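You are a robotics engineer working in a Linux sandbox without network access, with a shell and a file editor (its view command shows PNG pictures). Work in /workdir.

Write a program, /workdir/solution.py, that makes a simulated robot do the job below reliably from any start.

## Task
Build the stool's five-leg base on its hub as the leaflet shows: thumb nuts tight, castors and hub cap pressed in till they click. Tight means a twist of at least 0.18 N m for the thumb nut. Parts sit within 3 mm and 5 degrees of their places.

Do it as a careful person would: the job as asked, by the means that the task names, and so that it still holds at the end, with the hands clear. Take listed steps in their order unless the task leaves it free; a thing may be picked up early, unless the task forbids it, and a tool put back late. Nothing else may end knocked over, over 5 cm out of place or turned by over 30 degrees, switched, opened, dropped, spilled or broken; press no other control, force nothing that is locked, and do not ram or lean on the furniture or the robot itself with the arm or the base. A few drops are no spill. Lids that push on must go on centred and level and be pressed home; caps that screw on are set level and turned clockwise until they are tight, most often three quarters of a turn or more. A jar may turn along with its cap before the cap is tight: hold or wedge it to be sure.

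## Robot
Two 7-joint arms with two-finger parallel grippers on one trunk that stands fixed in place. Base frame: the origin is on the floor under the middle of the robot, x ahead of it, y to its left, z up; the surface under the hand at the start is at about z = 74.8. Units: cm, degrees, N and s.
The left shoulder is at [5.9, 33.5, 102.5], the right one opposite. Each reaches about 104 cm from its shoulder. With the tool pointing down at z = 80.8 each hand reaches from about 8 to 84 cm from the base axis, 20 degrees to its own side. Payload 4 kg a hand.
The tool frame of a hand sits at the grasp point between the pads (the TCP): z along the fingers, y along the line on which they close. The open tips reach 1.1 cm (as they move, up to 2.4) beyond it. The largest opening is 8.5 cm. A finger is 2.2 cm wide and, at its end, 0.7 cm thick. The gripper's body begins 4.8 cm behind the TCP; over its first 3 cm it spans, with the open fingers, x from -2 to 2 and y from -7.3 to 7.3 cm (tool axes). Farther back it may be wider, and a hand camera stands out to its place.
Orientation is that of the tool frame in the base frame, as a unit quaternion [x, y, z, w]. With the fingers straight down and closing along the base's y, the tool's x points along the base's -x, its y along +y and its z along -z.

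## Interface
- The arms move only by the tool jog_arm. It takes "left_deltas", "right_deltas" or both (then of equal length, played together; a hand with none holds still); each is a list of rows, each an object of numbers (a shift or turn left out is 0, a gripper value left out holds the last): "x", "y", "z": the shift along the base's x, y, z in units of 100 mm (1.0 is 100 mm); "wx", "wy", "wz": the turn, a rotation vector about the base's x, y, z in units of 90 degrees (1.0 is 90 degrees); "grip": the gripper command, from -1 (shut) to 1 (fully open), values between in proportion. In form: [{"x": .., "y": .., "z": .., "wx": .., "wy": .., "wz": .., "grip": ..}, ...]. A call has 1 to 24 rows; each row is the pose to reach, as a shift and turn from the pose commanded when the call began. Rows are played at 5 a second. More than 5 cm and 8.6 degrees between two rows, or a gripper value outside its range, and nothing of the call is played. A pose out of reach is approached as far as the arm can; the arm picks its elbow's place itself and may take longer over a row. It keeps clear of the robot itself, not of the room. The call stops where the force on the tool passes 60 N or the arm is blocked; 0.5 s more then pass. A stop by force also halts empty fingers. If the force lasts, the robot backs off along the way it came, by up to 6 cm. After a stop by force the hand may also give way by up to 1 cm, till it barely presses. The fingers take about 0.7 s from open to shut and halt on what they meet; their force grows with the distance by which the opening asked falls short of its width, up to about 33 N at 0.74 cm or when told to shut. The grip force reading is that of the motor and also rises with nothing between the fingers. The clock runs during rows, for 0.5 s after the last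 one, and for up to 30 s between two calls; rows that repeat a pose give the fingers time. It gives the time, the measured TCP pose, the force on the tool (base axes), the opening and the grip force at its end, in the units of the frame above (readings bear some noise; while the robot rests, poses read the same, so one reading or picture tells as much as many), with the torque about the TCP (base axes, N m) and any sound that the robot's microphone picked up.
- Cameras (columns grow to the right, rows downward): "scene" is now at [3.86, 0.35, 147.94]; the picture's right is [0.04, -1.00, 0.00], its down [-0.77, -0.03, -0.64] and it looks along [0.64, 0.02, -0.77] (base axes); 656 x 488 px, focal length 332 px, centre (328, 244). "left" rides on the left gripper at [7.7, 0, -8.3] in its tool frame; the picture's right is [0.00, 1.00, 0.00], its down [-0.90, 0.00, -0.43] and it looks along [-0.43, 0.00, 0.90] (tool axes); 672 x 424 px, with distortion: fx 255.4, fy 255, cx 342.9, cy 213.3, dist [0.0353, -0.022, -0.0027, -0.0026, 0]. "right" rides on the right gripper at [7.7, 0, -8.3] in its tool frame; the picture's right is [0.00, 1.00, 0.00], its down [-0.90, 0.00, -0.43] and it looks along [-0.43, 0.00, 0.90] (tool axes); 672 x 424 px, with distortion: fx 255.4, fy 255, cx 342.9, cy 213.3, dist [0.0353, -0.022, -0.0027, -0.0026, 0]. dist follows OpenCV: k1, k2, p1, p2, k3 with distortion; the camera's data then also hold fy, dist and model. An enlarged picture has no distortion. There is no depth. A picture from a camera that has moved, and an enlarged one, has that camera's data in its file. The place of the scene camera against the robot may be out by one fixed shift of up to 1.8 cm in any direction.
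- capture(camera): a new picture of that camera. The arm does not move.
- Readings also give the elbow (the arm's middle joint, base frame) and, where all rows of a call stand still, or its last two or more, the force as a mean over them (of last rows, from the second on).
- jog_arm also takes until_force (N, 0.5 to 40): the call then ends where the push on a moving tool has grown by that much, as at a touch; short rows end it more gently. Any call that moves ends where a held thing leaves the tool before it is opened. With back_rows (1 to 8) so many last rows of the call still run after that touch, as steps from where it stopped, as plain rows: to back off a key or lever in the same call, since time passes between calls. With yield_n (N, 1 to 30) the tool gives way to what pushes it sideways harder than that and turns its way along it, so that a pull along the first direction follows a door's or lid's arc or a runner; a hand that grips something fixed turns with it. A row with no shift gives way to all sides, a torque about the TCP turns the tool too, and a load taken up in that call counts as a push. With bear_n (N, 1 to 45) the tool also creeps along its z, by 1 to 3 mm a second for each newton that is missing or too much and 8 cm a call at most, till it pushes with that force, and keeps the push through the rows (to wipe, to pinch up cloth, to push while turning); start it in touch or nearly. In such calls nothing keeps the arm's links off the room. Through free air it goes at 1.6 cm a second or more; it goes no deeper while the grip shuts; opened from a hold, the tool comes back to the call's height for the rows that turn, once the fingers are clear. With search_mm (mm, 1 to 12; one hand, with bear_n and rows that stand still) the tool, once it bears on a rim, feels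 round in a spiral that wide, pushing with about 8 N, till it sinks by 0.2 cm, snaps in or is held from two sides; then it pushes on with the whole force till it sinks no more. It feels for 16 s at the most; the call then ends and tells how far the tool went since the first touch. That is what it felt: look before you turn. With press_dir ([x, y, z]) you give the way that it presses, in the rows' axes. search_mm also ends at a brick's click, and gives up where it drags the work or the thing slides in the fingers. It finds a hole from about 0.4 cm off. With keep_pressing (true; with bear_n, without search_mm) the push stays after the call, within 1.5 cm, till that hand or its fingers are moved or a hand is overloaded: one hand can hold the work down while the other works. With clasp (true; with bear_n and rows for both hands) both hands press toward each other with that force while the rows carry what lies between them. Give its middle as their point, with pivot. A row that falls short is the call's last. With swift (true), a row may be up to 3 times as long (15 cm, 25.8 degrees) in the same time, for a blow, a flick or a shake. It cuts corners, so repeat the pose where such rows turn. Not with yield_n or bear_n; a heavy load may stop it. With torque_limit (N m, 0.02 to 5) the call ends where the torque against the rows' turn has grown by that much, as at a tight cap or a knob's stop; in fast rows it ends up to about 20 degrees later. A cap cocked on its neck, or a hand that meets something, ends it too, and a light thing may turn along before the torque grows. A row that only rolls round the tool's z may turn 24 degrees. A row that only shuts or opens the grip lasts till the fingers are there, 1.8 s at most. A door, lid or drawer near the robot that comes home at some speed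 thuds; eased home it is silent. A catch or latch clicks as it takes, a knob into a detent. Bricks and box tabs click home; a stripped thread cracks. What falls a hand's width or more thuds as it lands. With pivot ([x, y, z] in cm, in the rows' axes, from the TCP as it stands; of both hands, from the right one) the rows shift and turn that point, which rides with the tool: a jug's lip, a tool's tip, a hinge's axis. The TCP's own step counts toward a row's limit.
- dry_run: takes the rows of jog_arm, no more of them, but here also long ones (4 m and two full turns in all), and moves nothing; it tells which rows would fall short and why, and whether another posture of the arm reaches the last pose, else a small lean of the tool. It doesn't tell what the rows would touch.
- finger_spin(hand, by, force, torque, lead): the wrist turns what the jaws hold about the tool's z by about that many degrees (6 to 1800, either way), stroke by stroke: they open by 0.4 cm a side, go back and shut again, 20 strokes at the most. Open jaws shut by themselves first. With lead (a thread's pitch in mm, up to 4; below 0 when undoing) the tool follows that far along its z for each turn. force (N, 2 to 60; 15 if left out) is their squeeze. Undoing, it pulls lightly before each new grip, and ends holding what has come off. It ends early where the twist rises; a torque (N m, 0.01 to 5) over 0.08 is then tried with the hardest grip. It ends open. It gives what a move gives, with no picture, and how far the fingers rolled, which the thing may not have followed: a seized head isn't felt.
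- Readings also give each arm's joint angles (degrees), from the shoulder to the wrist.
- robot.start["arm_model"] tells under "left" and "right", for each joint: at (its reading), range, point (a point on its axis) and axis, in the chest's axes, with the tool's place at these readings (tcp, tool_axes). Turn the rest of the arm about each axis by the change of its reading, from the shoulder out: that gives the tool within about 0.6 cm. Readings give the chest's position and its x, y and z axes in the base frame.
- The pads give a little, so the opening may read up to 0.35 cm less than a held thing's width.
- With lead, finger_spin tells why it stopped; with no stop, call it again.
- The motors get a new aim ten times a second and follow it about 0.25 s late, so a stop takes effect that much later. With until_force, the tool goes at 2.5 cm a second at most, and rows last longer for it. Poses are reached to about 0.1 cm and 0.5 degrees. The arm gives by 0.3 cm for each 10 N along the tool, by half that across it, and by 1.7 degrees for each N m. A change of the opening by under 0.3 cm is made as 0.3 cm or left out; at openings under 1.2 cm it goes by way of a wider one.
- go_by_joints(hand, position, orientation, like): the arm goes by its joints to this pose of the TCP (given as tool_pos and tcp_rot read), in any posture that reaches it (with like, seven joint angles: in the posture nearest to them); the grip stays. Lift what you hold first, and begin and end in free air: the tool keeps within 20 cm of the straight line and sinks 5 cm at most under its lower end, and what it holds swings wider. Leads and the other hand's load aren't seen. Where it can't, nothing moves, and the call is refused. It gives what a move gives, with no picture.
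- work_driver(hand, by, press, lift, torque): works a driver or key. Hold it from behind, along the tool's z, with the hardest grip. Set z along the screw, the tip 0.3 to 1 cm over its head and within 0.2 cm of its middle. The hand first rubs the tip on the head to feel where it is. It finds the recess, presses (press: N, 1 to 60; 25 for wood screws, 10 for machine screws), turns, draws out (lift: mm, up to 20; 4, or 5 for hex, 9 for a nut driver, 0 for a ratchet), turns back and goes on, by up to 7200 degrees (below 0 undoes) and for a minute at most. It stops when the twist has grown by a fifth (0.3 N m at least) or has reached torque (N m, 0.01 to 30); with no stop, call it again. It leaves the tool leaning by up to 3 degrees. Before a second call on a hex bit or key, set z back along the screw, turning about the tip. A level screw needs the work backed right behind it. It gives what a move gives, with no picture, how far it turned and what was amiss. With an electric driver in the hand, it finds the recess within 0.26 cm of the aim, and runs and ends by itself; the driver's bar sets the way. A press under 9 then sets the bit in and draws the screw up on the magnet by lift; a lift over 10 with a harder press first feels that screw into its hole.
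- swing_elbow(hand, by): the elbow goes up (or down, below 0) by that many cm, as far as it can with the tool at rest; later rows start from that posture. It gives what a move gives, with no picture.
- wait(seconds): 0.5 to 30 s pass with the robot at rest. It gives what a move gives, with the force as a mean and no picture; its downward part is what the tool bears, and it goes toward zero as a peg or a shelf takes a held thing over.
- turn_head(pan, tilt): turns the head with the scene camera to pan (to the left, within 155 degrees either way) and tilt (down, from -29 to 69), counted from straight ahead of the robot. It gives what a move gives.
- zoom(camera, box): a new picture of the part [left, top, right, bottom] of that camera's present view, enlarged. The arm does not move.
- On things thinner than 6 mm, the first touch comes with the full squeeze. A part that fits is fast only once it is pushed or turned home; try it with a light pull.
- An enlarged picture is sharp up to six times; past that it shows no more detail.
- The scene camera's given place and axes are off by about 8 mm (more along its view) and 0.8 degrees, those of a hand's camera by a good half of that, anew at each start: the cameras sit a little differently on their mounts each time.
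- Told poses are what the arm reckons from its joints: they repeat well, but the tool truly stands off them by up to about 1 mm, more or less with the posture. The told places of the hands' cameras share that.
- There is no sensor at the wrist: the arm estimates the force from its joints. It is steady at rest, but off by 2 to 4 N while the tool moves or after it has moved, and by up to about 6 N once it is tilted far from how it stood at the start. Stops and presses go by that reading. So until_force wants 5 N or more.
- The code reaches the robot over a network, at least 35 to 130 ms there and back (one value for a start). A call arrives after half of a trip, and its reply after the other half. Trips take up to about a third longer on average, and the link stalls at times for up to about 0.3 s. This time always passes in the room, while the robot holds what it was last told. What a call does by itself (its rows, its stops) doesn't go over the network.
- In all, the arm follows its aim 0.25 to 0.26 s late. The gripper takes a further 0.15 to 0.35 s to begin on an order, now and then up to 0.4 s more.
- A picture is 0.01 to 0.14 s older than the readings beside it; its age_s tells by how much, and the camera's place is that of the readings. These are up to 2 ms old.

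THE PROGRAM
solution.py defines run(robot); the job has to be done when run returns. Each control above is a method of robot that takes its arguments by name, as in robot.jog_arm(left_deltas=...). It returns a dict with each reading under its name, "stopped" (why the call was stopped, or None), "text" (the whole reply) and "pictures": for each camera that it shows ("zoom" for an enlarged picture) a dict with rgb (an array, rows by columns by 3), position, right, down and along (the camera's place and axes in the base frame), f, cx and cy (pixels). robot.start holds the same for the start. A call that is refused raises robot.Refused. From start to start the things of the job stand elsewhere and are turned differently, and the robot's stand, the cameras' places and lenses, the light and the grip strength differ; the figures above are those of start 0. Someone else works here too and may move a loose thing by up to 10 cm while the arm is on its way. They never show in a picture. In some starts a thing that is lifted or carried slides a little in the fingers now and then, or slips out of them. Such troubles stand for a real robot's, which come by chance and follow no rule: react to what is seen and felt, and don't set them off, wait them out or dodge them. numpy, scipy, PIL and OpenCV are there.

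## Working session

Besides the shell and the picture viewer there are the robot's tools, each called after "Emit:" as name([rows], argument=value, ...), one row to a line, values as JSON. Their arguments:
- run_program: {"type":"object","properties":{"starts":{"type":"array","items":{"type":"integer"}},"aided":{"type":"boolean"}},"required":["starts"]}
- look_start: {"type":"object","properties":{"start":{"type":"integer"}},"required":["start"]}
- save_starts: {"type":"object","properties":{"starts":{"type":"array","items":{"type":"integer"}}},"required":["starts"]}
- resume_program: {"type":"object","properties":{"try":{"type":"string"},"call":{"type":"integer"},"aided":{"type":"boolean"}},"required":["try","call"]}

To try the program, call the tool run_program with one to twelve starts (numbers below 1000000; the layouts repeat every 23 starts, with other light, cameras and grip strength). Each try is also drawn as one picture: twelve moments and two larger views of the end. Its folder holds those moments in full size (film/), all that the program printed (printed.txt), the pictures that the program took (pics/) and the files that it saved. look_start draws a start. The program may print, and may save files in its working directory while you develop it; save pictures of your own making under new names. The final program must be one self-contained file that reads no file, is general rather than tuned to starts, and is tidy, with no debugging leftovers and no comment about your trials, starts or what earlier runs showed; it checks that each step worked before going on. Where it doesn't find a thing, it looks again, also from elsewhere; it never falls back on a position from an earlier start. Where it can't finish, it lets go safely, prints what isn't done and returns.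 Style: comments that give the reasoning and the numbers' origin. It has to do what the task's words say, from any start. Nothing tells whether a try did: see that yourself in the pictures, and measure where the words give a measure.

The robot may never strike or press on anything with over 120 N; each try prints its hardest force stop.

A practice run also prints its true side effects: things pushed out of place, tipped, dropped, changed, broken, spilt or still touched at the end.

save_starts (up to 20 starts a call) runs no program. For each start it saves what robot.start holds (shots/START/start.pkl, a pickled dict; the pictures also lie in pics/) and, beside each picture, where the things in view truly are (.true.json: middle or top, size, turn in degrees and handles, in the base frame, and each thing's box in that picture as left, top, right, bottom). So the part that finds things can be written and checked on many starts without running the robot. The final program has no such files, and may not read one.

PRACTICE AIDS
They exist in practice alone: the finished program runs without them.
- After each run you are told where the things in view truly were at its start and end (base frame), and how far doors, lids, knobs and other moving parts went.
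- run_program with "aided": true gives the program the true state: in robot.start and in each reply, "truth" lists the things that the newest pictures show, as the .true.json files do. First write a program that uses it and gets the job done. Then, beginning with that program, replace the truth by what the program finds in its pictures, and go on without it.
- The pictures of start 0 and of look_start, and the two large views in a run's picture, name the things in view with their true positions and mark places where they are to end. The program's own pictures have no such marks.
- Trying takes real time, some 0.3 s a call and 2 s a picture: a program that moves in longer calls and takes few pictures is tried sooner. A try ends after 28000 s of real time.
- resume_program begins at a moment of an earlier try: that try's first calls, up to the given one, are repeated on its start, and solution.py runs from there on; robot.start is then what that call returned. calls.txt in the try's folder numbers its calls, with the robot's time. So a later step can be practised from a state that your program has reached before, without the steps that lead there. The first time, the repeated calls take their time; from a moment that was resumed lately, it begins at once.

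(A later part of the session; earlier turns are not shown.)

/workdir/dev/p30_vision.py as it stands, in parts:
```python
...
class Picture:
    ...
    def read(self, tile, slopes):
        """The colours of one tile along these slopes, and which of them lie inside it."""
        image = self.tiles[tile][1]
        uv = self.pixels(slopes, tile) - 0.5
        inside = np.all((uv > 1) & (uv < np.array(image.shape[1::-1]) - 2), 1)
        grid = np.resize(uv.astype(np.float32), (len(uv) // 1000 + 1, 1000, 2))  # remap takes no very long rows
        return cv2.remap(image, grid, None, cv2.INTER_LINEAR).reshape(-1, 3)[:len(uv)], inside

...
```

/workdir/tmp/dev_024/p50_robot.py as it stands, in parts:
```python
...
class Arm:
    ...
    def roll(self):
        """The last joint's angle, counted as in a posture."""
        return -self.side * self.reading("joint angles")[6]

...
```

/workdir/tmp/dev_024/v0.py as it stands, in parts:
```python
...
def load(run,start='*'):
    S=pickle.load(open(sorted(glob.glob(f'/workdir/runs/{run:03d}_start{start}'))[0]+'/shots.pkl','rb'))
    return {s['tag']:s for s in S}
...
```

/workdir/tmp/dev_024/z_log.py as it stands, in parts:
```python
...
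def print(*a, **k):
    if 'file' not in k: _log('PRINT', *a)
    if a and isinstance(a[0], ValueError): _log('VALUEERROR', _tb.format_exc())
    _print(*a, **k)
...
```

```bash
cd /workdir; cat dev/p60_planner.py
```

```text
# ----------------------------------------------------------------------------------------------
# Planning: which part to take, with which hand and grip, and where to put it. Costs only rank
# the choices; they are set by judgement, on a scale where a hand that leans by 40 degrees costs 1.
# ----------------------------------------------------------------------------------------------

Grips = collections.namedtuple("Grips", "holds picks widths costs")
Spot = collections.namedtuple("Spot", "pose base")  # base: the fixed thing that takes the part there, or None
Move = collections.namedtuple("Move", "cost thing arm hold pick width spare spot")

ALL_ROUND = np.arange(0.0, 360, 15)


def grips(centre, closing, approach, width, bites, pitches=(0,), cost=0.0, askew=0, aside=0):
    """Grips that close along one line through a part: the tool's pose in the part's frame, holding and picking.

    A bite is how far the fingertips reach past that line; the first is the best. The tool is pitched about
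    the line, and the pads may stand aside of it. Askew, the tool is also rolled when it picks; the closing
    pads then turn the part toward square, till friction holds it at about 12 degrees.
    """
    frame = pose(centre, np.column_stack([np.cross(closing, approach), closing, approach]))
    for (rank, bite), pitch, flip in itertools.product(enumerate(bites), pitches, (0, 180)):
        at, back = frame @ turn(EY, pitch), shift(aside, 0, bite - fingertip(width)) @ turn(EZ, flip)
        hold, pick = at @ turn(EX, [np.clip(askew, -12, 12), askew]) @ back
        yield hold, pick, width, cost + 0.4 * rank


def is_clear_of(kind, hold, width):
    """Whether nothing of a part but what they grip is in the fingers' way, with 0.15 cm to spare."""
    x, y, z = carried(inverse(hold), kind.shape.edge_points).T
    return np.abs(y[(np.abs(x) < 1.25) & (z < fingertip(width) + 0.15)]).max() < width / 2 + 0.1


def leg_grips():
    """Across the tapering sides, best between the stud's hole and the leg's balance."""
    for x, cost in ((4.5, 0.0), (6.3, 0.15), (8.2, 0.4), (3.2, 0.5), (10.0, 0.8)):
        width = 3.2 - 0.09 * max(0, x - 2.7)
        yield from grips((x, 0, 1.2), EY, -EZ, width, (0.7, 0.35, 0), (0, 15, -15, 30, -30, 45, -45), cost)
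        # These are for legs that lie almost out of reach, on their backs or on their sides.
        for askew in (12, -12, 22, -22):
            price = cost + 2 + abs(askew) / 12
            yield from grips((x, 0, 1.2), EY, -EZ, width, (0.1, -0.3), (0, 15, -15, 30, -30), price, askew)
        yield from grips((x, 0, 1.2), EY, EZ, width, (0, 0.6), (0, 20, -20), cost)
        for side in (EY, -EY):
            yield from grips((x, 0, 1.2), EZ, side, LEG_HEIGHT, (-0.2, 0.6), (0, 20, -20), cost)


def ring_grips():
    """By the outside of the collar, with the fingertips just over the plate."""
    for closing in turn(EZ, np.arange(0.0, 180, 12))[:, :3, 0]:
        yield from grips((0, 0, 0.8), closing, -EZ, 5.72, (0.33,))
        yield from grips((0, 0, 0.8), closing, -EZ, 5.72, (0.15,), (10, -10), 1.5)


def from_all_round(options):
    """Grips on a round part are given from its +x side, and serve to pick it from any side."""
    return ((hold, spin @ pick, *rest) for hold, pick, *rest in options for spin in turn(EZ, ALL_ROUND))


def rim_grips(height, width, bites, low_height):
    """Across the widest part of a nut or the cap.

    When it lies upside down, only the pads' corners can get at it from the side; low_height is for those.
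    """
    yield from grips((0, 0, height), EY, -EZ, width, bites, ALL_ROUND[:13])
    yield from grips((0, 0, low_height), EY, EZ, width, (0.25,), (-30, -45, -60), 0.5, aside=-0.75)


def nut_grips():
    # By the knob. The fingertips have to stay over the hub's tube when the nut is home.
    yield from rim_grips(1.85, 2.6, (0.53, 0.25), 1.7)
    # With the pads a little aside, when it stands against something.
    yield from grips((0, 0, 1.85), EY, -EZ, 2.6, (0.53,), (0, 15, -15), 1.5, aside=0.55)
    # By the sleeve, when it is upside down.
    by_sleeve = grips((0, 0, 0.5), EY, EZ, 1.36, (0.5, 0.2, -0.1), (0, -15, -30, -45, -60), 0.5)
    yield from (grip for grip in by_sleeve if is_clear_of(NUT, grip[0], 1.36))
    # From end to end, or with the pads' edges, when it lies on its side in a tight place.
    yield from grips((0, 0, 1.2), EZ, -EX, 2.4, (0.4,), (0, 15, -15), 2)
    for aside in (0.9, -0.9):
        yield from grips((0, 0, 1.85), EY, -EX, 2.6, (0.4,), (0, 20, -20, -40), 2, aside=aside)


def castor_grips():
    # Across the wheels' faces: the grip for pressing it in.
    yield from grips((-0.3, 0, 0), EY, -EZ, 4.4, (1.2, 0.6), ALL_ROUND)
    # From the neck to the end of the hood: pitched by 45 degrees, this stands a lying castor up.
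    yield from grips((-0.12, 0, -0.45), EX, -EZ, 4.8, (1.3, 0.7), ALL_ROUND, 0.2)
    # From the hood to the tread, to get a lying castor out of a tight place.
    # Near the stem only the upper wheel will do.
    for side, angle in itertools.product((EY, -EY), ALL_ROUND[:12]):
        closing = turn(EY, -angle)[:3, 0]
        # The hood's radius is 2.3 cm and the tread's 2.0; each end of the hood is 6 degrees short of a half circle.
        far = max(2.0, round(2.3 * np.cos(np.radians(min(angle, 180 - angle) + 6)), 2))
        middle, width = (far - 2.3) / 2 * closing - 1.3 * side, 2.3 + far
        # With a pad on an end of the hood, the stem has a long lever to turn the castor in the fingers.
        cost = 1.0 if far == 2.0 else 2.0
        options = grips(middle, closing, side, width, (1.6, 0.7, 0.35, 0), (0, 15, -15, 30, -30), cost)
        yield from (grip for grip in options if is_clear_of(CASTOR, grip[0], width))
    # By the neck, with the stem between the pads, when only that sticks out of a tight place.
    for closing in turn(EZ, np.arange(0.0, 180, 22.5))[:, :3, 0]:
        options = grips((-STEM_OFFSET, 0, -3.2), closing, EZ, 1.66, (1.1, 0.7), np.arange(-90, 91, 22.5), 4)
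        yield from (grip for grip in options if is_clear_of(CASTOR, grip[0], 1.66))


def cap_grips():
    yield from rim_grips(1.3, 4.7, (0.3, 0), 1.15)
    # With less of a bite, pads that come straight at its flat side would miss the rim.
    yield from grips((0, 0, 1.3), EY, -EZ, 4.7, (-0.3,), ALL_ROUND[2:11], 0.8)


GRIPS = {kind: Grips(*map(np.array, zip(*family)))
         for kind, family in ((LEG, leg_grips()), (RING, ring_grips()), (NUT, from_all_round(nut_grips())),
                              (CASTOR, castor_grips()), (CAP, from_all_round(cap_grips())))}
# How much wider than the part the fingers open, their margin to the sides, and the cost of having no more room.
FITS = ((2.0, 0.6, 0.0), (1.3, 0.4, 0.7), (0.8, 0.2, 1.8), (0.6, 0, 4.0))
LETTING_GO = 0.9  # the fingers open by this much to let go: more than the pads' give, yet little beside a neighbour
STEEPEST = 66  # beyond this lean the gripper's body comes too near the table
# A part is turned over in stages, and only let go where it lies still, so that it doesn't roll away.
# These are the directions in the part that are up at each stage, the last stage first.
STAGES = {LEG: [[EZ]], RING: [[EZ]], NUT: [[EZ], [EX]], CAP: [[EZ], [EX]], CASTOR: [[EY, -EY], [ON_ITS_HOOD, EX]]}
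# The rarer ways of lying still: a nut on its rim, or on its rim and its sleeve; the cap on its rim; a castor
# on its neck, or on its treads with its neck or its hood as a prop.
ODD_RESTS = {NUT: [EX, (0.906, 0, 0.423)], CAP: [EX], CASTOR: [EX, (0.79, 0, -0.613), (-0.83, 0, -0.558)]}


def spun(kind, spots):
    """The spots with every turn about the part's axis that makes no difference to it."""
    turns = FIFTHS if kind is RING else turn(EZ, ALL_ROUND) if kind.round else [np.eye(4)]
    return [Spot(spot.pose @ T, spot.base) for spot in spots for T in turns]


def nearest_rest(thing):
    """The direction in a thing that is up when it lies still much as it lies now."""
    up, rests = thing.pose[2, :3], np.array([*thing.kind.rests, *ODD_RESTS.get(thing.kind, [])])
    return rests[np.argmax(rests @ ((np.hypot(*up[:2]), 0, up[2]) if thing.kind.round else up))]


def is_seat(spot):
    """Whether a spot is a part's place in the finished base."""
    return spot.base is not None and spot.base.kind is not KIT


def distance_to_segments(points, starts, ends):
    """How far points are from the nearest of these lines, as seen from above."""
    points, starts, spans = points[..., None, :2], starts[:, :2], (ends - starts)[:, :2]
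    share = np.clip(np.sum((points - starts) * spans, -1) / np.sum(spans * spans, -1), 0, 1)
    return np.linalg.norm(points - starts - share[..., None] * spans, axis=-1).min(-1)


class Planner:
    def __init__(self, scene, arms):
        self.scene, self.arms = scene, arms
        self.shunned = []  # the arms and tool poses with which something has failed
        self.visited = []  # where parts were set down since one was last seated

    def heights(self, *without):
        return Heights(self.scene, [thing for thing in self.scene.things if thing not in without])

    def seats(self, kind):
        """The places for this kind of part in the finished base that are still empty."""
        stand = self.scene.stand
        studs = stand.pose @ FIFTHS @ shift(STUD_CIRCLE)
        if kind is CASTOR:
            # The leaflet shows the wheels trailing outward. Before the legs are in, their seats stand for them.
            legs = [leg for leg in self.scene.all(LEG) if leg.fixed]
            legs = legs if len(legs) == LEG.count else [Thing(LEG, T) for T in studs]
            trailing = shift(LEG_LENGTH + STEM_OFFSET, 0, LEG_HEIGHT + STEM_COLLAR)
            spots = [Spot(leg.pose @ trailing, leg) for leg in legs]
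        else:
            poses = {LEG: studs,
                     RING: [stand.pose @ shift(z=LEG_HEIGHT)],
                     NUT: studs @ shift(z=LEG_HEIGHT + RING_PLATE),
                     CAP: [stand.pose @ shift(z=TUBE_TOP - CAP_DEPTH)]}[kind]
            spots = [Spot(T, stand) for T in poses]
        seated = [thing.pose[:3, 3] for thing in self.scene.all(kind) if thing.fixed]
        return [spot for spot in spots if all(np.linalg.norm(at - spot.pose[:3, 3]) > 2.5 for at in seated)]

    def seat_of(self, thing):
        """The empty seat that a loose part is at, or None."""
        seats = spun(thing.kind, self.seats(thing.kind))
        return next((seat for seat in seats if are_near(seat.pose, thing.pose, 1.2, 20)), None)

    def holes(self):
        """The poses of a castor that stands in the kit's rail."""
        return [Spot(kit.pose @ hole @ turn(EZ, yaw) @ shift(STEM_OFFSET, 0, STEM_COLLAR), kit)
                for kit in self.scene.all(KIT) for hole in RAIL_HOLES for yaw in ALL_ROUND]

    def hole_of(self, thing):
        """The spot in the rail that a thing stands in, or None."""
        if thing.kind is not CASTOR or angle_between(thing.pose[:3, 2], EZ) > 18:
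            return None
        collar = carried(thing.pose, (-STEM_OFFSET, 0, -STEM_COLLAR))
        for kit in self.scene.all(KIT):
            if np.linalg.norm((kit.pose @ RAIL_HOLES)[:, :3, 3] - collar, axis=1).min() < 1:
                return Spot(thing.pose, kit)
        return None

    def in_the_way(self, kind, points, margin=0):
        """Whether a part at these points would be hemmed in by the finished base, or by castors in the rail."""
        stand = self.scene.stand.pose
        tips = carried(stand @ FIFTHS, (STUD_CIRCLE + LEG_LENGTH + STEM_OFFSET, 0, 0))
        # Half a leg or the rail, half a castor, and an open finger come to about 6 cm.
        # A castor can be gripped only from a few sides, so it needs room for the gripper's body as well.
        room = (10 if kind is CASTOR else 6.5) + margin
        near = distance_to_segments(points, np.tile(stand[:3, 3], (5, 1)), tips) < room
        for kit in self.scene.all(KIT):
            holes = (kit.pose @ RAIL_HOLES)[:, :3, 3]
            near = near | (distance_to_segments(points, holes[:1], holes[-1:]) < 5.5 + margin)
        return near

    def is_clutter(self, thing):
        """Whether a loose part should be cleared away before more is built. The ring is taken from above."""
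        stowed = self.hole_of(thing) or self.seat_of(thing)
        return thing.kind is not RING and self.in_the_way(thing.kind, thing.centre) and not stowed

    def clearings(self, thing, heights):
        """Level, free places for a thing, spread out, and those nearest to the hub first."""
        radius = thing.kind.shape.radius
        points = square(56, 2.5).reshape(-1, 3) + self.scene.middle * (1, 1, 0)
        # An upright hand reaches 72 cm from its shoulder; what lies farther out is hard to take again.
        near = np.min([np.linalg.norm((points - arm.shoulder)[:, :2], axis=1) for arm in self.arms], 0) < 74
        free = (self.scene.within_table(points) > radius + 3) & ~self.in_the_way(thing.kind, points, 1)
        points = points[near & free]
        flat, room = round(radius, 1), round(radius + 2.5, 1)
        points[:, 2] = heights.rise(points, flat)
        # The table and the kit's board will do. The board's pins are low enough for the fingers to stay over them.
        level = (heights.rise(points, -flat) > -0.05) & (points[:, 2] < heights.table_height + 1)
        points = points[level & (heights.rise(points, room) < 0.9)]
        hub = self.scene.hub
        chosen = []
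        for point in sorted(points, key=lambda p: np.linalg.norm(p - hub) + 0.5 * np.linalg.norm(p - thing.centre)):
            if all(np.linalg.norm(point - other) > 7 for other in chosen):
                chosen.append(point)
        return chosen

    def lying(self, kind, ups, places, lift=0):
        """Spots for a part to lie at these places, turned any way, with one of these directions in it pointing up."""
        spots = []
        for attitude in (swing(up, EZ) for up in ups):
            middle, low = carried(attitude, kind.shape.middle), carried(attitude, kind.shape.corners)[:, 2].min()
            base = turn(EZ, np.arange(0.0, 360, 30)) @ shift(-middle[0], -middle[1], lift - low) @ attitude
            spots += [Spot(T, None) for place in places for T in pose(place) @ base]
        return spots

    def effort(self, arm, T, room=1.0):
        """The cost of working at tool poses T, with the hand also backing off along its fingers, and rising."""
        cost = np.where(lean_of(T) < STEEPEST, (lean_of(T) / 40) ** 2, np.inf)
        for poses, weight in ((T, 1.0), (T @ shift(z=-HOVER * room), 0.3), (shift(z=6 * room) @ T, 0.3)):
            possible = np.isfinite(cost)
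            cost[possible] += weight * arm.strain(poses[possible])
        # What has failed once is tried again only for want of better, and not after the third time.
        failures = sum(are_near(T, failed, 3, 20) for owner, failed in self.shunned if owner is arm)
        return cost + np.where(failures < 3, 4 * failures, np.inf)

    def picks(self, arm, kind, T, heights):
        """The numbers of the grips by which an arm can take a part at T, their costs, and the spare openings."""
        family = GRIPS[kind]
        at = T @ family.picks
        # A camera that hangs low sees the part from the side, which tells its place badly.
        cost = family.costs + self.effort(arm, at) + 0.8 * np.maximum(0, -at[:, 2, 0])
        spare = np.zeros(len(cost))
        for width in np.unique(family.widths):
            left = np.flatnonzero(np.isfinite(cost) & (family.widths == width))
            for extra, margin, price in FITS:
                if len(left):
                    clear = headroom_from_hover(heights, at[left], width, width + extra, margin) > 0.12
                    cost[left[clear]] += price
                    spare[left[clear]] = extra
                    left = left[~clear]
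        index = np.flatnonzero(spare)
        return index, cost[index], spare[index]

    def deliveries(self, arm, kind, index, spots):
        """The cost of setting a part down, for each of these grips and each spot."""
        family = GRIPS[kind]
        poses = np.array([spot.pose for spot in spots]) @ family.holds[index, None]
        lean = lean_of(poses)
        # In a seat, a nut is turned about the tool's axis, and a push fit wants a straight push.
        seating = np.where(lean > {NUT: 1, CAP: 1, CASTOR: 32}.get(kind, STEEPEST), np.inf, lean / 30)
        if kind is NUT:
            # Nor can it be turned in a grip that is off its axis.
            seating[np.linalg.norm(family.holds[index, :2, 3], axis=1) > 0.01] = np.inf
        if kind is CASTOR:
            # It is pressed in by its wheels, and best with the camera on the side of its stem.
            seating += np.where(family.widths[index] == 4.4, 0.8 * (family.holds[index, 0, 0] > 0), np.inf)[:, None]
        seats = np.array([is_seat(spot) for spot in spots])
        cost, effort = np.where(seats, seating, 0), np.full(lean.shape, np.inf)
        effort[np.isfinite(cost)] = self.effort(arm, poses[np.isfinite(cost)])
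        # A seat can't be chosen, so at the edge of the reach less room for backing off has to do.
        far = seats & np.isfinite(cost) & np.isinf(effort)
        effort[far] = 3 + self.effort(arm, poses[far], 0.35)
        return cost + effort

    def crowding(self, spots, heights):
        """The cost of putting a part where it hems in another, will be hemmed in, or could fall off the table.

        Places where one was put in vain count as taken.
        """
        def nearness(centres):
            distances = np.linalg.norm((places[:, None] - np.reshape(centres, (-1, 3)))[..., :2], axis=-1)
            return np.maximum(0, 8 - distances).sum(1)  # two castors with an open finger between them need 8 cm

        places = np.array([spot.pose[:3, 3] for spot in spots])
        others = [thing for thing in heights.unsteady.things if thing.kind is not RING]
        lying = [thing.centre for thing in others if not self.hole_of(thing)]
        to_come = [seat.pose[:3, 3] for seat in self.seats(CASTOR)]
        brink = np.maximum(0, 10 - self.scene.within_table(places))  # a castor that topples may roll that far
        # What is seated stays for good, so that weighs more.
        return np.where([is_seat(spot) for spot in spots], 3 * nearness([thing.centre for thing in others]),
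                        0.8 * (nearness(lying + self.visited + to_come) + brink))

    def moves(self, thing, spots, heights, now=True):
        """The ways to take a thing to one of the spots in one go, the cheapest first.

        If that isn't for now, what stands at the spots is left out of account.
        """
        kind, family = thing.kind, GRIPS[thing.kind]
        if now and spots:
            # A part may touch what is firm at its spot, but nothing else. In the rail it mustn't hang over
            # anything either, which would catch on it when lifted.
            bodies = carried(np.array([spot.pose for spot in spots]), kind.shape.edge_points[::4])
            bodies[[not is_seat(spot) for spot in spots], :, 2] = heights.table_height + 0.1
            rises = heights.unsteady.rise(bodies, 0.4).max(1)
            spots = [spot for spot, rise in zip(spots, rises) if rise < 0 or not spot.base]
        if not spots:
            return
        covered = lies_under(thing, heights.unsteady)
        distance = np.linalg.norm(np.array([spot.pose[:3, 3] for spot in spots]) - thing.centre, axis=1)
        spot_costs = 0.01 * distance + now * self.crowding(spots, heights)
        options = []
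        for arm in self.arms:
            index, cost, spare = self.picks(arm, kind, thing.pose, heights)
            # A part that lies under another comes later, and changing hands takes time.
            cost += 3 * covered + 0.8 * arm.is_at(arm.parking, 1, 5)
            # Keep to a plan that the hand is already poised for.
            cost -= 1.5 * is_poised(arm, thing.pose @ family.picks[index])
            total = cost[:, None] + self.deliveries(arm, kind, index, spots) + spot_costs
            # Where there are many spots, the few best grips for each will do.
            best = np.argsort(total, 0)[:3 + 1000 // len(spots)]
            options += [(total[g, s], arm, index[g], spare[g], spots[s])
                        for (_, s), g in np.ndenumerate(best) if np.isfinite(total[g, s])]
        for cost, arm, grip, spare, spot in sorted(options, key=lambda option: option[0]):
            hold, width = family.holds[grip], family.widths[grip]
            if not now or room_to_let_go(heights, spot.pose @ hold, width):
                yield Move(cost, thing, arm, hold, thing.pose @ family.picks[grip], width, spare, spot)

    def direct(self, thing, spots, *without):
        """The cheapest way to take a thing to one of the spots in one go, supposing some others gone, or None."""
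        return next(self.moves(thing, spots, self.heights(thing, *without)), None)

    def by_way_of(self, thing, stops, spots, now):
        """The move to one of the stops that is best when the move on to one of the spots is counted too."""
        heights, best, tried = self.heights(thing), None, set()
        for move in self.moves(thing, stops, heights):
            if best and (len(tried) >= 25 or move.cost > best.cost):
                break
            # However a round thing is turned at a stop, it goes on from there in the same way.
            stop = move.spot.pose[:3, 3 if thing.kind.round else slice(4)].round(2).tobytes()
            if stop not in tried:
                tried.add(stop)
                onward = next(self.moves(Thing(thing.kind, move.spot.pose), spots, heights, now), None)
                if onward:
                    best = cheapest([best, move._replace(cost=move.cost + onward.cost)])
        return best

    def stage(self, thing, now, away_from=()):
        """A move that brings a thing nearer to being seated: to the rail, to a free place, or more upright."""
        def is_away(place):
            return all(np.linalg.norm((place - other.centre)[:2]) > 8 for other in away_from)

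        kind, spots = thing.kind, spun(thing.kind, self.seats(thing.kind))
        if kind is CASTOR:
            holes = self.holes()
            move = self.by_way_of(thing, [hole for hole in holes if is_away(hole.pose[:3, 3])], spots, now)
            if move:
                return move
            spots = holes
        places = list(filter(is_away, self.clearings(thing, self.heights(thing))))
        # If it can't be turned at all where it is, it first goes to a more open place as it lies.
        as_it_lies = [nearest_rest(thing)]
        for count, ups in enumerate(STAGES[kind] + [as_it_lies], kind is CASTOR):
            if kind is LEG and ups is as_it_lies:
                return self.tip_over(thing, places)
            for some in (places[:14], places[14:]):
                move = self.by_way_of(thing, self.lying(kind, ups, some), spots, now)
                if move:
                    return move._replace(cost=move.cost + 3 * count)
            spots = spots + self.lying(kind, ups, places[::3])
        return None

    def tip_over(self, leg, places):
        """A leg can't be rolled by a quarter turn in the fingers, so it is let go past its balance and tips on."""
        tilt = angle_between(leg.pose[:3, 2], EZ)
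        # Its section of 3.2 by 2.4 cm balances at 53 degrees from flat. The lower finger needs room under it.
        for angle, lift in ((30, 0), (42, 0.2), (118, 0.8)):
            ups = carried(turn(EX, np.array([angle, -angle])), EZ)
            move = tilt > angle + 15 and self.direct(leg, self.lying(LEG, ups, places, lift))
            if move:
                return move._replace(cost=move.cost + 8)
        return None

    def refuge(self, move):
        """The best free spot for the part of a move that has failed, held as it is now, or None."""
        arm, thing, heights = move.arm, move.thing, self.heights(move.thing)
        ups = [up for stage in STAGES[thing.kind] for up in stage]
        spots = self.lying(thing.kind, ups, self.clearings(thing, heights)[:14])
        if not spots:
            return None
        poses = np.array([spot.pose for spot in spots]) @ arm.hold
        cost = self.effort(arm, poses) + self.crowding(spots, heights)
        return next((spots[k] for k in np.argsort(cost)
                     if np.isfinite(cost[k]) and room_to_let_go(heights, poses[k], move.width)), None)

    def unblock(self, things, spots):
        """A move that takes away a loose thing which keeps one of the things from being taken, or from its spot."""
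        for thing in things:
            places = np.array([thing.centre] + [spot.pose[:3, 3] for spot in spots])
            distance = {other: np.linalg.norm(places - other.centre, axis=1).min()
                        for other in self.scene.loose() if other is not thing}
            for other in sorted((other for other in distance if distance[other] < 15), key=distance.get)[:3]:
                if (spots and self.direct(thing, spots, other)) or self.hems_in(other, thing):
                    move = self.stage(other, False, (other, thing))
                    if move:
                        return move
        return None

    def hems_in(self, other, thing):
        """Whether there are far more ways to take a thing once the other is gone."""
        counts = [sum(len(self.picks(arm, thing.kind, thing.pose, heights)[0]) for arm in self.arms)
                  for heights in (self.heights(thing), self.heights(thing, other))]
        return counts[1] > 2 * counts[0]

    def uncover(self, thing):
        """A move that takes away something which lies on a thing, or None."""
        on_top = [other for other in self.scene.loose() if other is not thing
                  and np.linalg.norm(other.centre - thing.centre) < other.kind.shape.radius + thing.kind.shape.radius
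                  and lies_under(thing, Heights(self.scene, [other]))
                  and not lies_under(other, Heights(self.scene, [thing]))]
        return cheapest(self.stage(other, False, (other, thing)) for other in on_top)

    def next_move(self, kind):
        """The next move toward seating one more part of this kind, or None if there is none."""
        # Things are cleared away while the legs don't yet hem them in; the small ones first, before the rail fills.
        later = PARTS[PARTS.index(kind) + 1:] + (CASTOR,)  # a seated castor would hem in a loose one too
        clutter = [thing for thing in self.scene.loose() if thing.kind in later and self.is_clutter(thing)]
        things, spots = self.scene.loose(kind), spun(kind, self.seats(kind))
        move = (cheapest(self.stage(thing, False) for thing in clutter if thing.kind is not CASTOR)
                or cheapest(self.stage(thing, False) for thing in clutter if thing.kind is CASTOR)
                or cheapest(self.direct(thing, spots) for thing in things)
                or cheapest(self.stage(thing, True) for thing in things)
                or self.unblock(clutter, []) or self.unblock(things, spots))
        return move and (self.uncover(move.thing) or move)


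def cheapest(moves):
    return min(filter(None, moves), key=lambda move: move.cost, default=None)


def lies_under(thing, heights):
    """Whether something on the map reaches over a thing, by more than their poses are in doubt."""
    return heights.rise(carried(thing.pose, thing.kind.shape.edge_points[::4]), -0.2).max() > 0.5


def is_poised(arm, picks):
    """Whether the hand hovers before these poses, near enough to go straight to them."""
    return are_near(picks @ shift(z=-HOVER), arm.tool, 2.5, 18)


def room_to_let_go(heights, T, width):
    """Whether the fingers can open at tool pose T, and back off from there."""
    return headroom_from_hover(heights, T, width, width + LETTING_GO, 0.2) > 0
```

```bash
cd /workdir; cat > tmp/slips.py <<'E'
# slips.py runs: where each slip happened and where the part came to rest
import sys,glob,pickle,numpy as np,re
np.set_printoptions(precision=0,suppress=True)
for run in sys.argv[1:]:
  for D in sorted(glob.glob('/workdir/runs/%03d_start*'%int(run))):
    try: C=open(D+'/calls.log').read()
    except: continue
    log=open(D+'/log.txt').read()
    looks=sorted(glob.glob(D+'/look*.pkl')); nums=np.array([int(f[-8:-4]) for f in looks])
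    for m in re.finditer(r'^(\d+) t\d+ jog_arm (\w+) (\d+) (.*?)p\[(.*?)\].*?row (\d+).*left the tool',C,re.M):
        n=int(m[1]); p=np.array(eval('['+m[5]+']'))
        tr=[x for x in re.finditer(r'^#(\d+) t\d+ TRANSFER \w+ ([a-z ]+)\[(.*?)\].*?-> (\w+( \w+)?)\[(.*?)\]',log,re.M) if int(x[1])<n][-1]
        a=pickle.load(open(looks[np.flatnonzero(nums<n)[-1]],'rb')); 
        after=np.flatnonzero(nums>n)
        if not len(after): continue
        b=pickle.load(open(looks[after[0]],'rb'))
        if not a['truth'] or not b['truth']: continue
        name=tr[2]; o=np.array(tr[3].split(),float)
        key={'leg':'stool leg','castor':'stool castor'}.get(name,name)
        A=[np.array(t['centre']) for t in a['truth'] if t['name']==key]; B=[np.array(t['centre']) for t in b['truth'] if t['name']==key]
        new=[q for q in B if min([np.linalg.norm(q-r) for r in A],default=9)>0.3]
        tb=a['table']; al=np.roll(tb,-1,0)-tb; al/=np.linalg.norm(al,axis=1)[:,None]; inw=np.c_[-al[:,1],al[:,0]]
        edge=np.min(p[:2]@inw.T-np.sum(tb*inw,1))
        print(D.split('/')[-1][:12].ljust(12),name[:6].ljust(6),'row %s/%s'%(m[6],m[3]),'from',o,'at',p,'edge %.0f'%edge,'path %.0f'%np.linalg.norm((p-o)[:2]),'rest',[(q.round(0).tolist(),round(float(np.linalg.norm((q-p)[:2])))) for q in new][:2])
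E
python tmp/slips.py 21 22 23 24 26 27
```

```text
021_start21  leg    row 13/23 from [46. 33. 75.] at [46. 23. 83.] edge 13 path 11 rest [([45.0, 26.0, 75.0], 4)]
021_start21  clamp  row 17/18 from [ 46. -28.  76.] at [54. -0. 88.] edge 22 path 29 rest [([56.0, -3.0, 84.0], 3)]
021_start22  castor row 5/23 from [66.  4. 77.] at [66.  5. 86.] edge 33 path 1 rest [([66.0, 6.0, 77.0], 2)]
021_start36  leg    row 3/22 from [32. 19. 75.] at [32. 20. 83.] edge 13 path 2 rest [([32.0, 44.0, 75.0], 24), ([32.0, 26.0, 75.0], 5)]
021_start36  leg    row 4/20 from [60. 29. 75.] at [59. 27. 83.] edge 28 path 2 rest [([60.0, 29.0, 75.0], 2)]
021_start36  leg    row 7/22 from [32. 26. 75.] at [32. 21. 83.] edge 13 path 5 rest [([31.0, 23.0, 75.0], 2)]
021_start41  castor row 5/16 from [37. -8. 77.] at [ 37. -10.  84.] edge 13 path 2 rest [([38.0, -9.0, 77.0], 2)]
021_start41  clamp  row 6/18 from [ 44. -34.  76.] at [ 45. -28.  86.] edge 21 path 6 rest [([45.0, -34.0, 76.0], 7)]
022_start47  thumb  row 7/20 from [ 59. -49.  76.] at [ 57. -39.  84.] edge 26 path 10 rest [([58.0, -44.0, 76.0], 5)]
022_start48  clamp  row 6/6 from [ 36. -38.  76.] at [ 36. -38.  80.] edge 12 path 0 rest []
022_start48  thumb  row 11/11 from [ 80. -40.  75.] at [ 67. -29.  80.] edge 27 path 16 rest [([68.0, -30.0, 75.0], 1)]
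022_start56  leg    row 5/21 from [43. 28. 75.] at [45. 26. 83.] edge 7 path 2 rest [([43.0, 28.0, 75.0], 3)]
023_start64  clamp  row 9/12 from [ 44. -34.  76.] at [ 45. -24.  86.] edge 21 path 9 rest [([45.0, -37.0, 76.0], 13)]
023_start64  clamp  row 1/19 from [ 45. -37.  76.] at [ 45. -37.  80.] edge 21 path 0 rest []
023_start73  leg    row 4/21 from [45. 33. 75.] at [45. 33. 83.] edge 12 path 1 rest [([46.0, 33.0, 75.0], 0)]
023_start73  leg    row 1/14 from [76. 52. 75.] at [77. 51. 80.] edge 19 path 1 rest [([78.0, 53.0, 75.0], 2)]
023_start73  castor row 6/19 from [ 63. -24.  77.] at [ 61. -25.  85.] edge 25 path 2 rest [([62.0, -26.0, 77.0], 2)]
023_start79  castor row 17/17 from [ 71. -24.  79.] at [ 66. -19.  88.] edge 28 path 7 rest [([67.0, -20.0, 82.0], 1)]
024_start104 thumb  row 7/11 from [42. 13. 75.] at [44.  5. 85.] edge 15 path 8 rest [([43.0, 10.0, 75.0], 4)]
024_start107 leg    row 8/14 from [42. 43. 75.] at [43. 34. 83.] edge 10 path 9 rest [([42.0, 39.0, 75.0], 5)]
024_start112 leg    row 4/22 from [59. 25. 75.] at [60. 25. 84.] edge 30 path 0 rest [([60.0, 26.0, 75.0], 1)]
024_start112 castor row 10/13 from [ 68. -29.  79.] at [ 69. -13.  86.] edge 30 path 17 rest [([72.0, -16.0, 75.0], 5)]
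024_start73  castor row 17/17 from [ 48. -14.  79.] at [74. 10. 88.] edge 30 path 35 rest [([77.0, -3.0, 76.0], 13)]
024_start73  castor row 5/15 from [ 70. -29.  77.] at [ 67. -30.  83.] edge 21 path 2 rest [([69.0, -30.0, 78.0], 2)]
024_start79  clamp  row 15/18 from [ 52. -36.  76.] at [58. -8. 86.] edge 20 path 28 rest [([56.0, -15.0, 76.0], 7)]
024_start79  thumb  row 12/13 from [ 86. -36.  75.] at [ 74. -34.  84.] edge 27 path 12 rest [([72.0, -40.0, 76.0], 6)]
024_start81  clamp  row 13/14 from [ 41. -40.  76.] at [ 45. -25.  86.] edge 16 path 15 rest [([28.0, -40.0, 1.0], 22)]
026_start121 castor row 15/15 from [ 42. -20.  76.] at [68. 33. 80.] edge 26 path 59 rest [([32.0, -26.0, 79.0], 69), ([71.0, 28.0, 76.0], 5)]
026_start121 leg    row 4/20 from [62. 14. 75.] at [60. 14. 83.] edge 35 path 2 rest [([64.0, 14.0, 75.0], 4)]
026_start125 leg    row 4/14 from [55. 19. 75.] at [53. 19. 83.] edge 15 path 2 rest [([54.0, 20.0, 75.0], 1)]
026_start125 leg    row 7/21 from [50. 34. 75.] at [55. 27. 84.] edge 18 path 9 rest [([54.0, 29.0, 75.0], 2)]
026_start126 castor row 4/15 from [ 55. -52.  76.] at [ 55. -49.  83.] edge 12 path 3 rest []
026_start126 castor row 5/13 from [ 78. -24.  79.] at [ 78. -18.  86.] edge 32 path 6 rest [([81.0, -17.0, 77.0], 3)]
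026_start128 leg    row 5/16 from [54. 13. 75.] at [53. 12. 83.] edge 34 path 2 rest [([56.0, 14.0, 75.0], 4)]
026_start128 clamp  row 5/20 from [ 35. -42.  76.] at [ 37. -39.  86.] edge 18 path 4 rest []
026_start128 clamp  row 13/23 from [ 35. -42.  76.] at [ 40. -22.  87.] edge 22 path 21 rest [([36.0, -25.0, 77.0], 5)]
026_start128 hub ca row 7/22 from [ 53. -44.  76.] at [ 50. -35.  83.] edge 31 path 10 rest []
027_start131 castor row 8/11 from [ 47. -15.  79.] at [42. -6. 87.] edge 8 path 10 rest [([68.0, 45.0, 1.0], 58)]
027_start134 clamp  row 18/18 from [ 47. -20.  76.] at [55. 13. 86.] edge 21 path 35 rest [([55.0, 9.0, 82.0], 5)]
027_start134 castor row 5/15 from [75. 44. 76.] at [72. 40. 83.] edge 32 path 4 rest [([75.0, 45.0, 76.0], 6)]
027_start135 clamp  row 19/22 from [ 41. -43.  76.] at [ 48. -12.  86.] edge 20 path 32 rest [([47.0, -14.0, 81.0], 3)]
027_start135 castor row 4/19 from [ 50. -30.  79.] at [ 51. -29.  86.] edge 22 path 1 rest [([51.0, -31.0, 79.0], 1)]
027_start135 castor row 5/23 from [ 65. -29.  79.] at [ 64. -28.  86.] edge 35 path 1 rest [([64.0, -18.0, 76.0], 11)]
027_start136 leg    row 5/23 from [46. 33. 75.] at [46. 32. 83.] edge 13 path 1 rest [([48.0, 35.0, 75.0], 3)]
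027_start136 castor row 13/16 from [75. 41. 76.] at [64. 20. 86.] edge 31 path 24 rest [([71.0, 29.0, 76.0], 11)]
027_start137 thumb  row 7/12 from [ 83. -37.  75.] at [ 72. -28.  84.] edge 27 path 14 rest [([73.0, -30.0, 76.0], 2)]
027_start150 leg    row 5/13 from [68. 33. 75.] at [64. 27. 84.] edge 28 path 7 rest []
027_start150 castor row 4/7 from [ 59. -32.  79.] at [ 58. -28.  87.] edge 29 path 4 rest [([61.0, -39.0, 78.0], 11)]
027_start150 castor row 6/21 from [ 65. -29.  79.] at [ 64. -22.  88.] edge 35 path 7 rest [([61.0, -21.0, 78.0], 3)]
```

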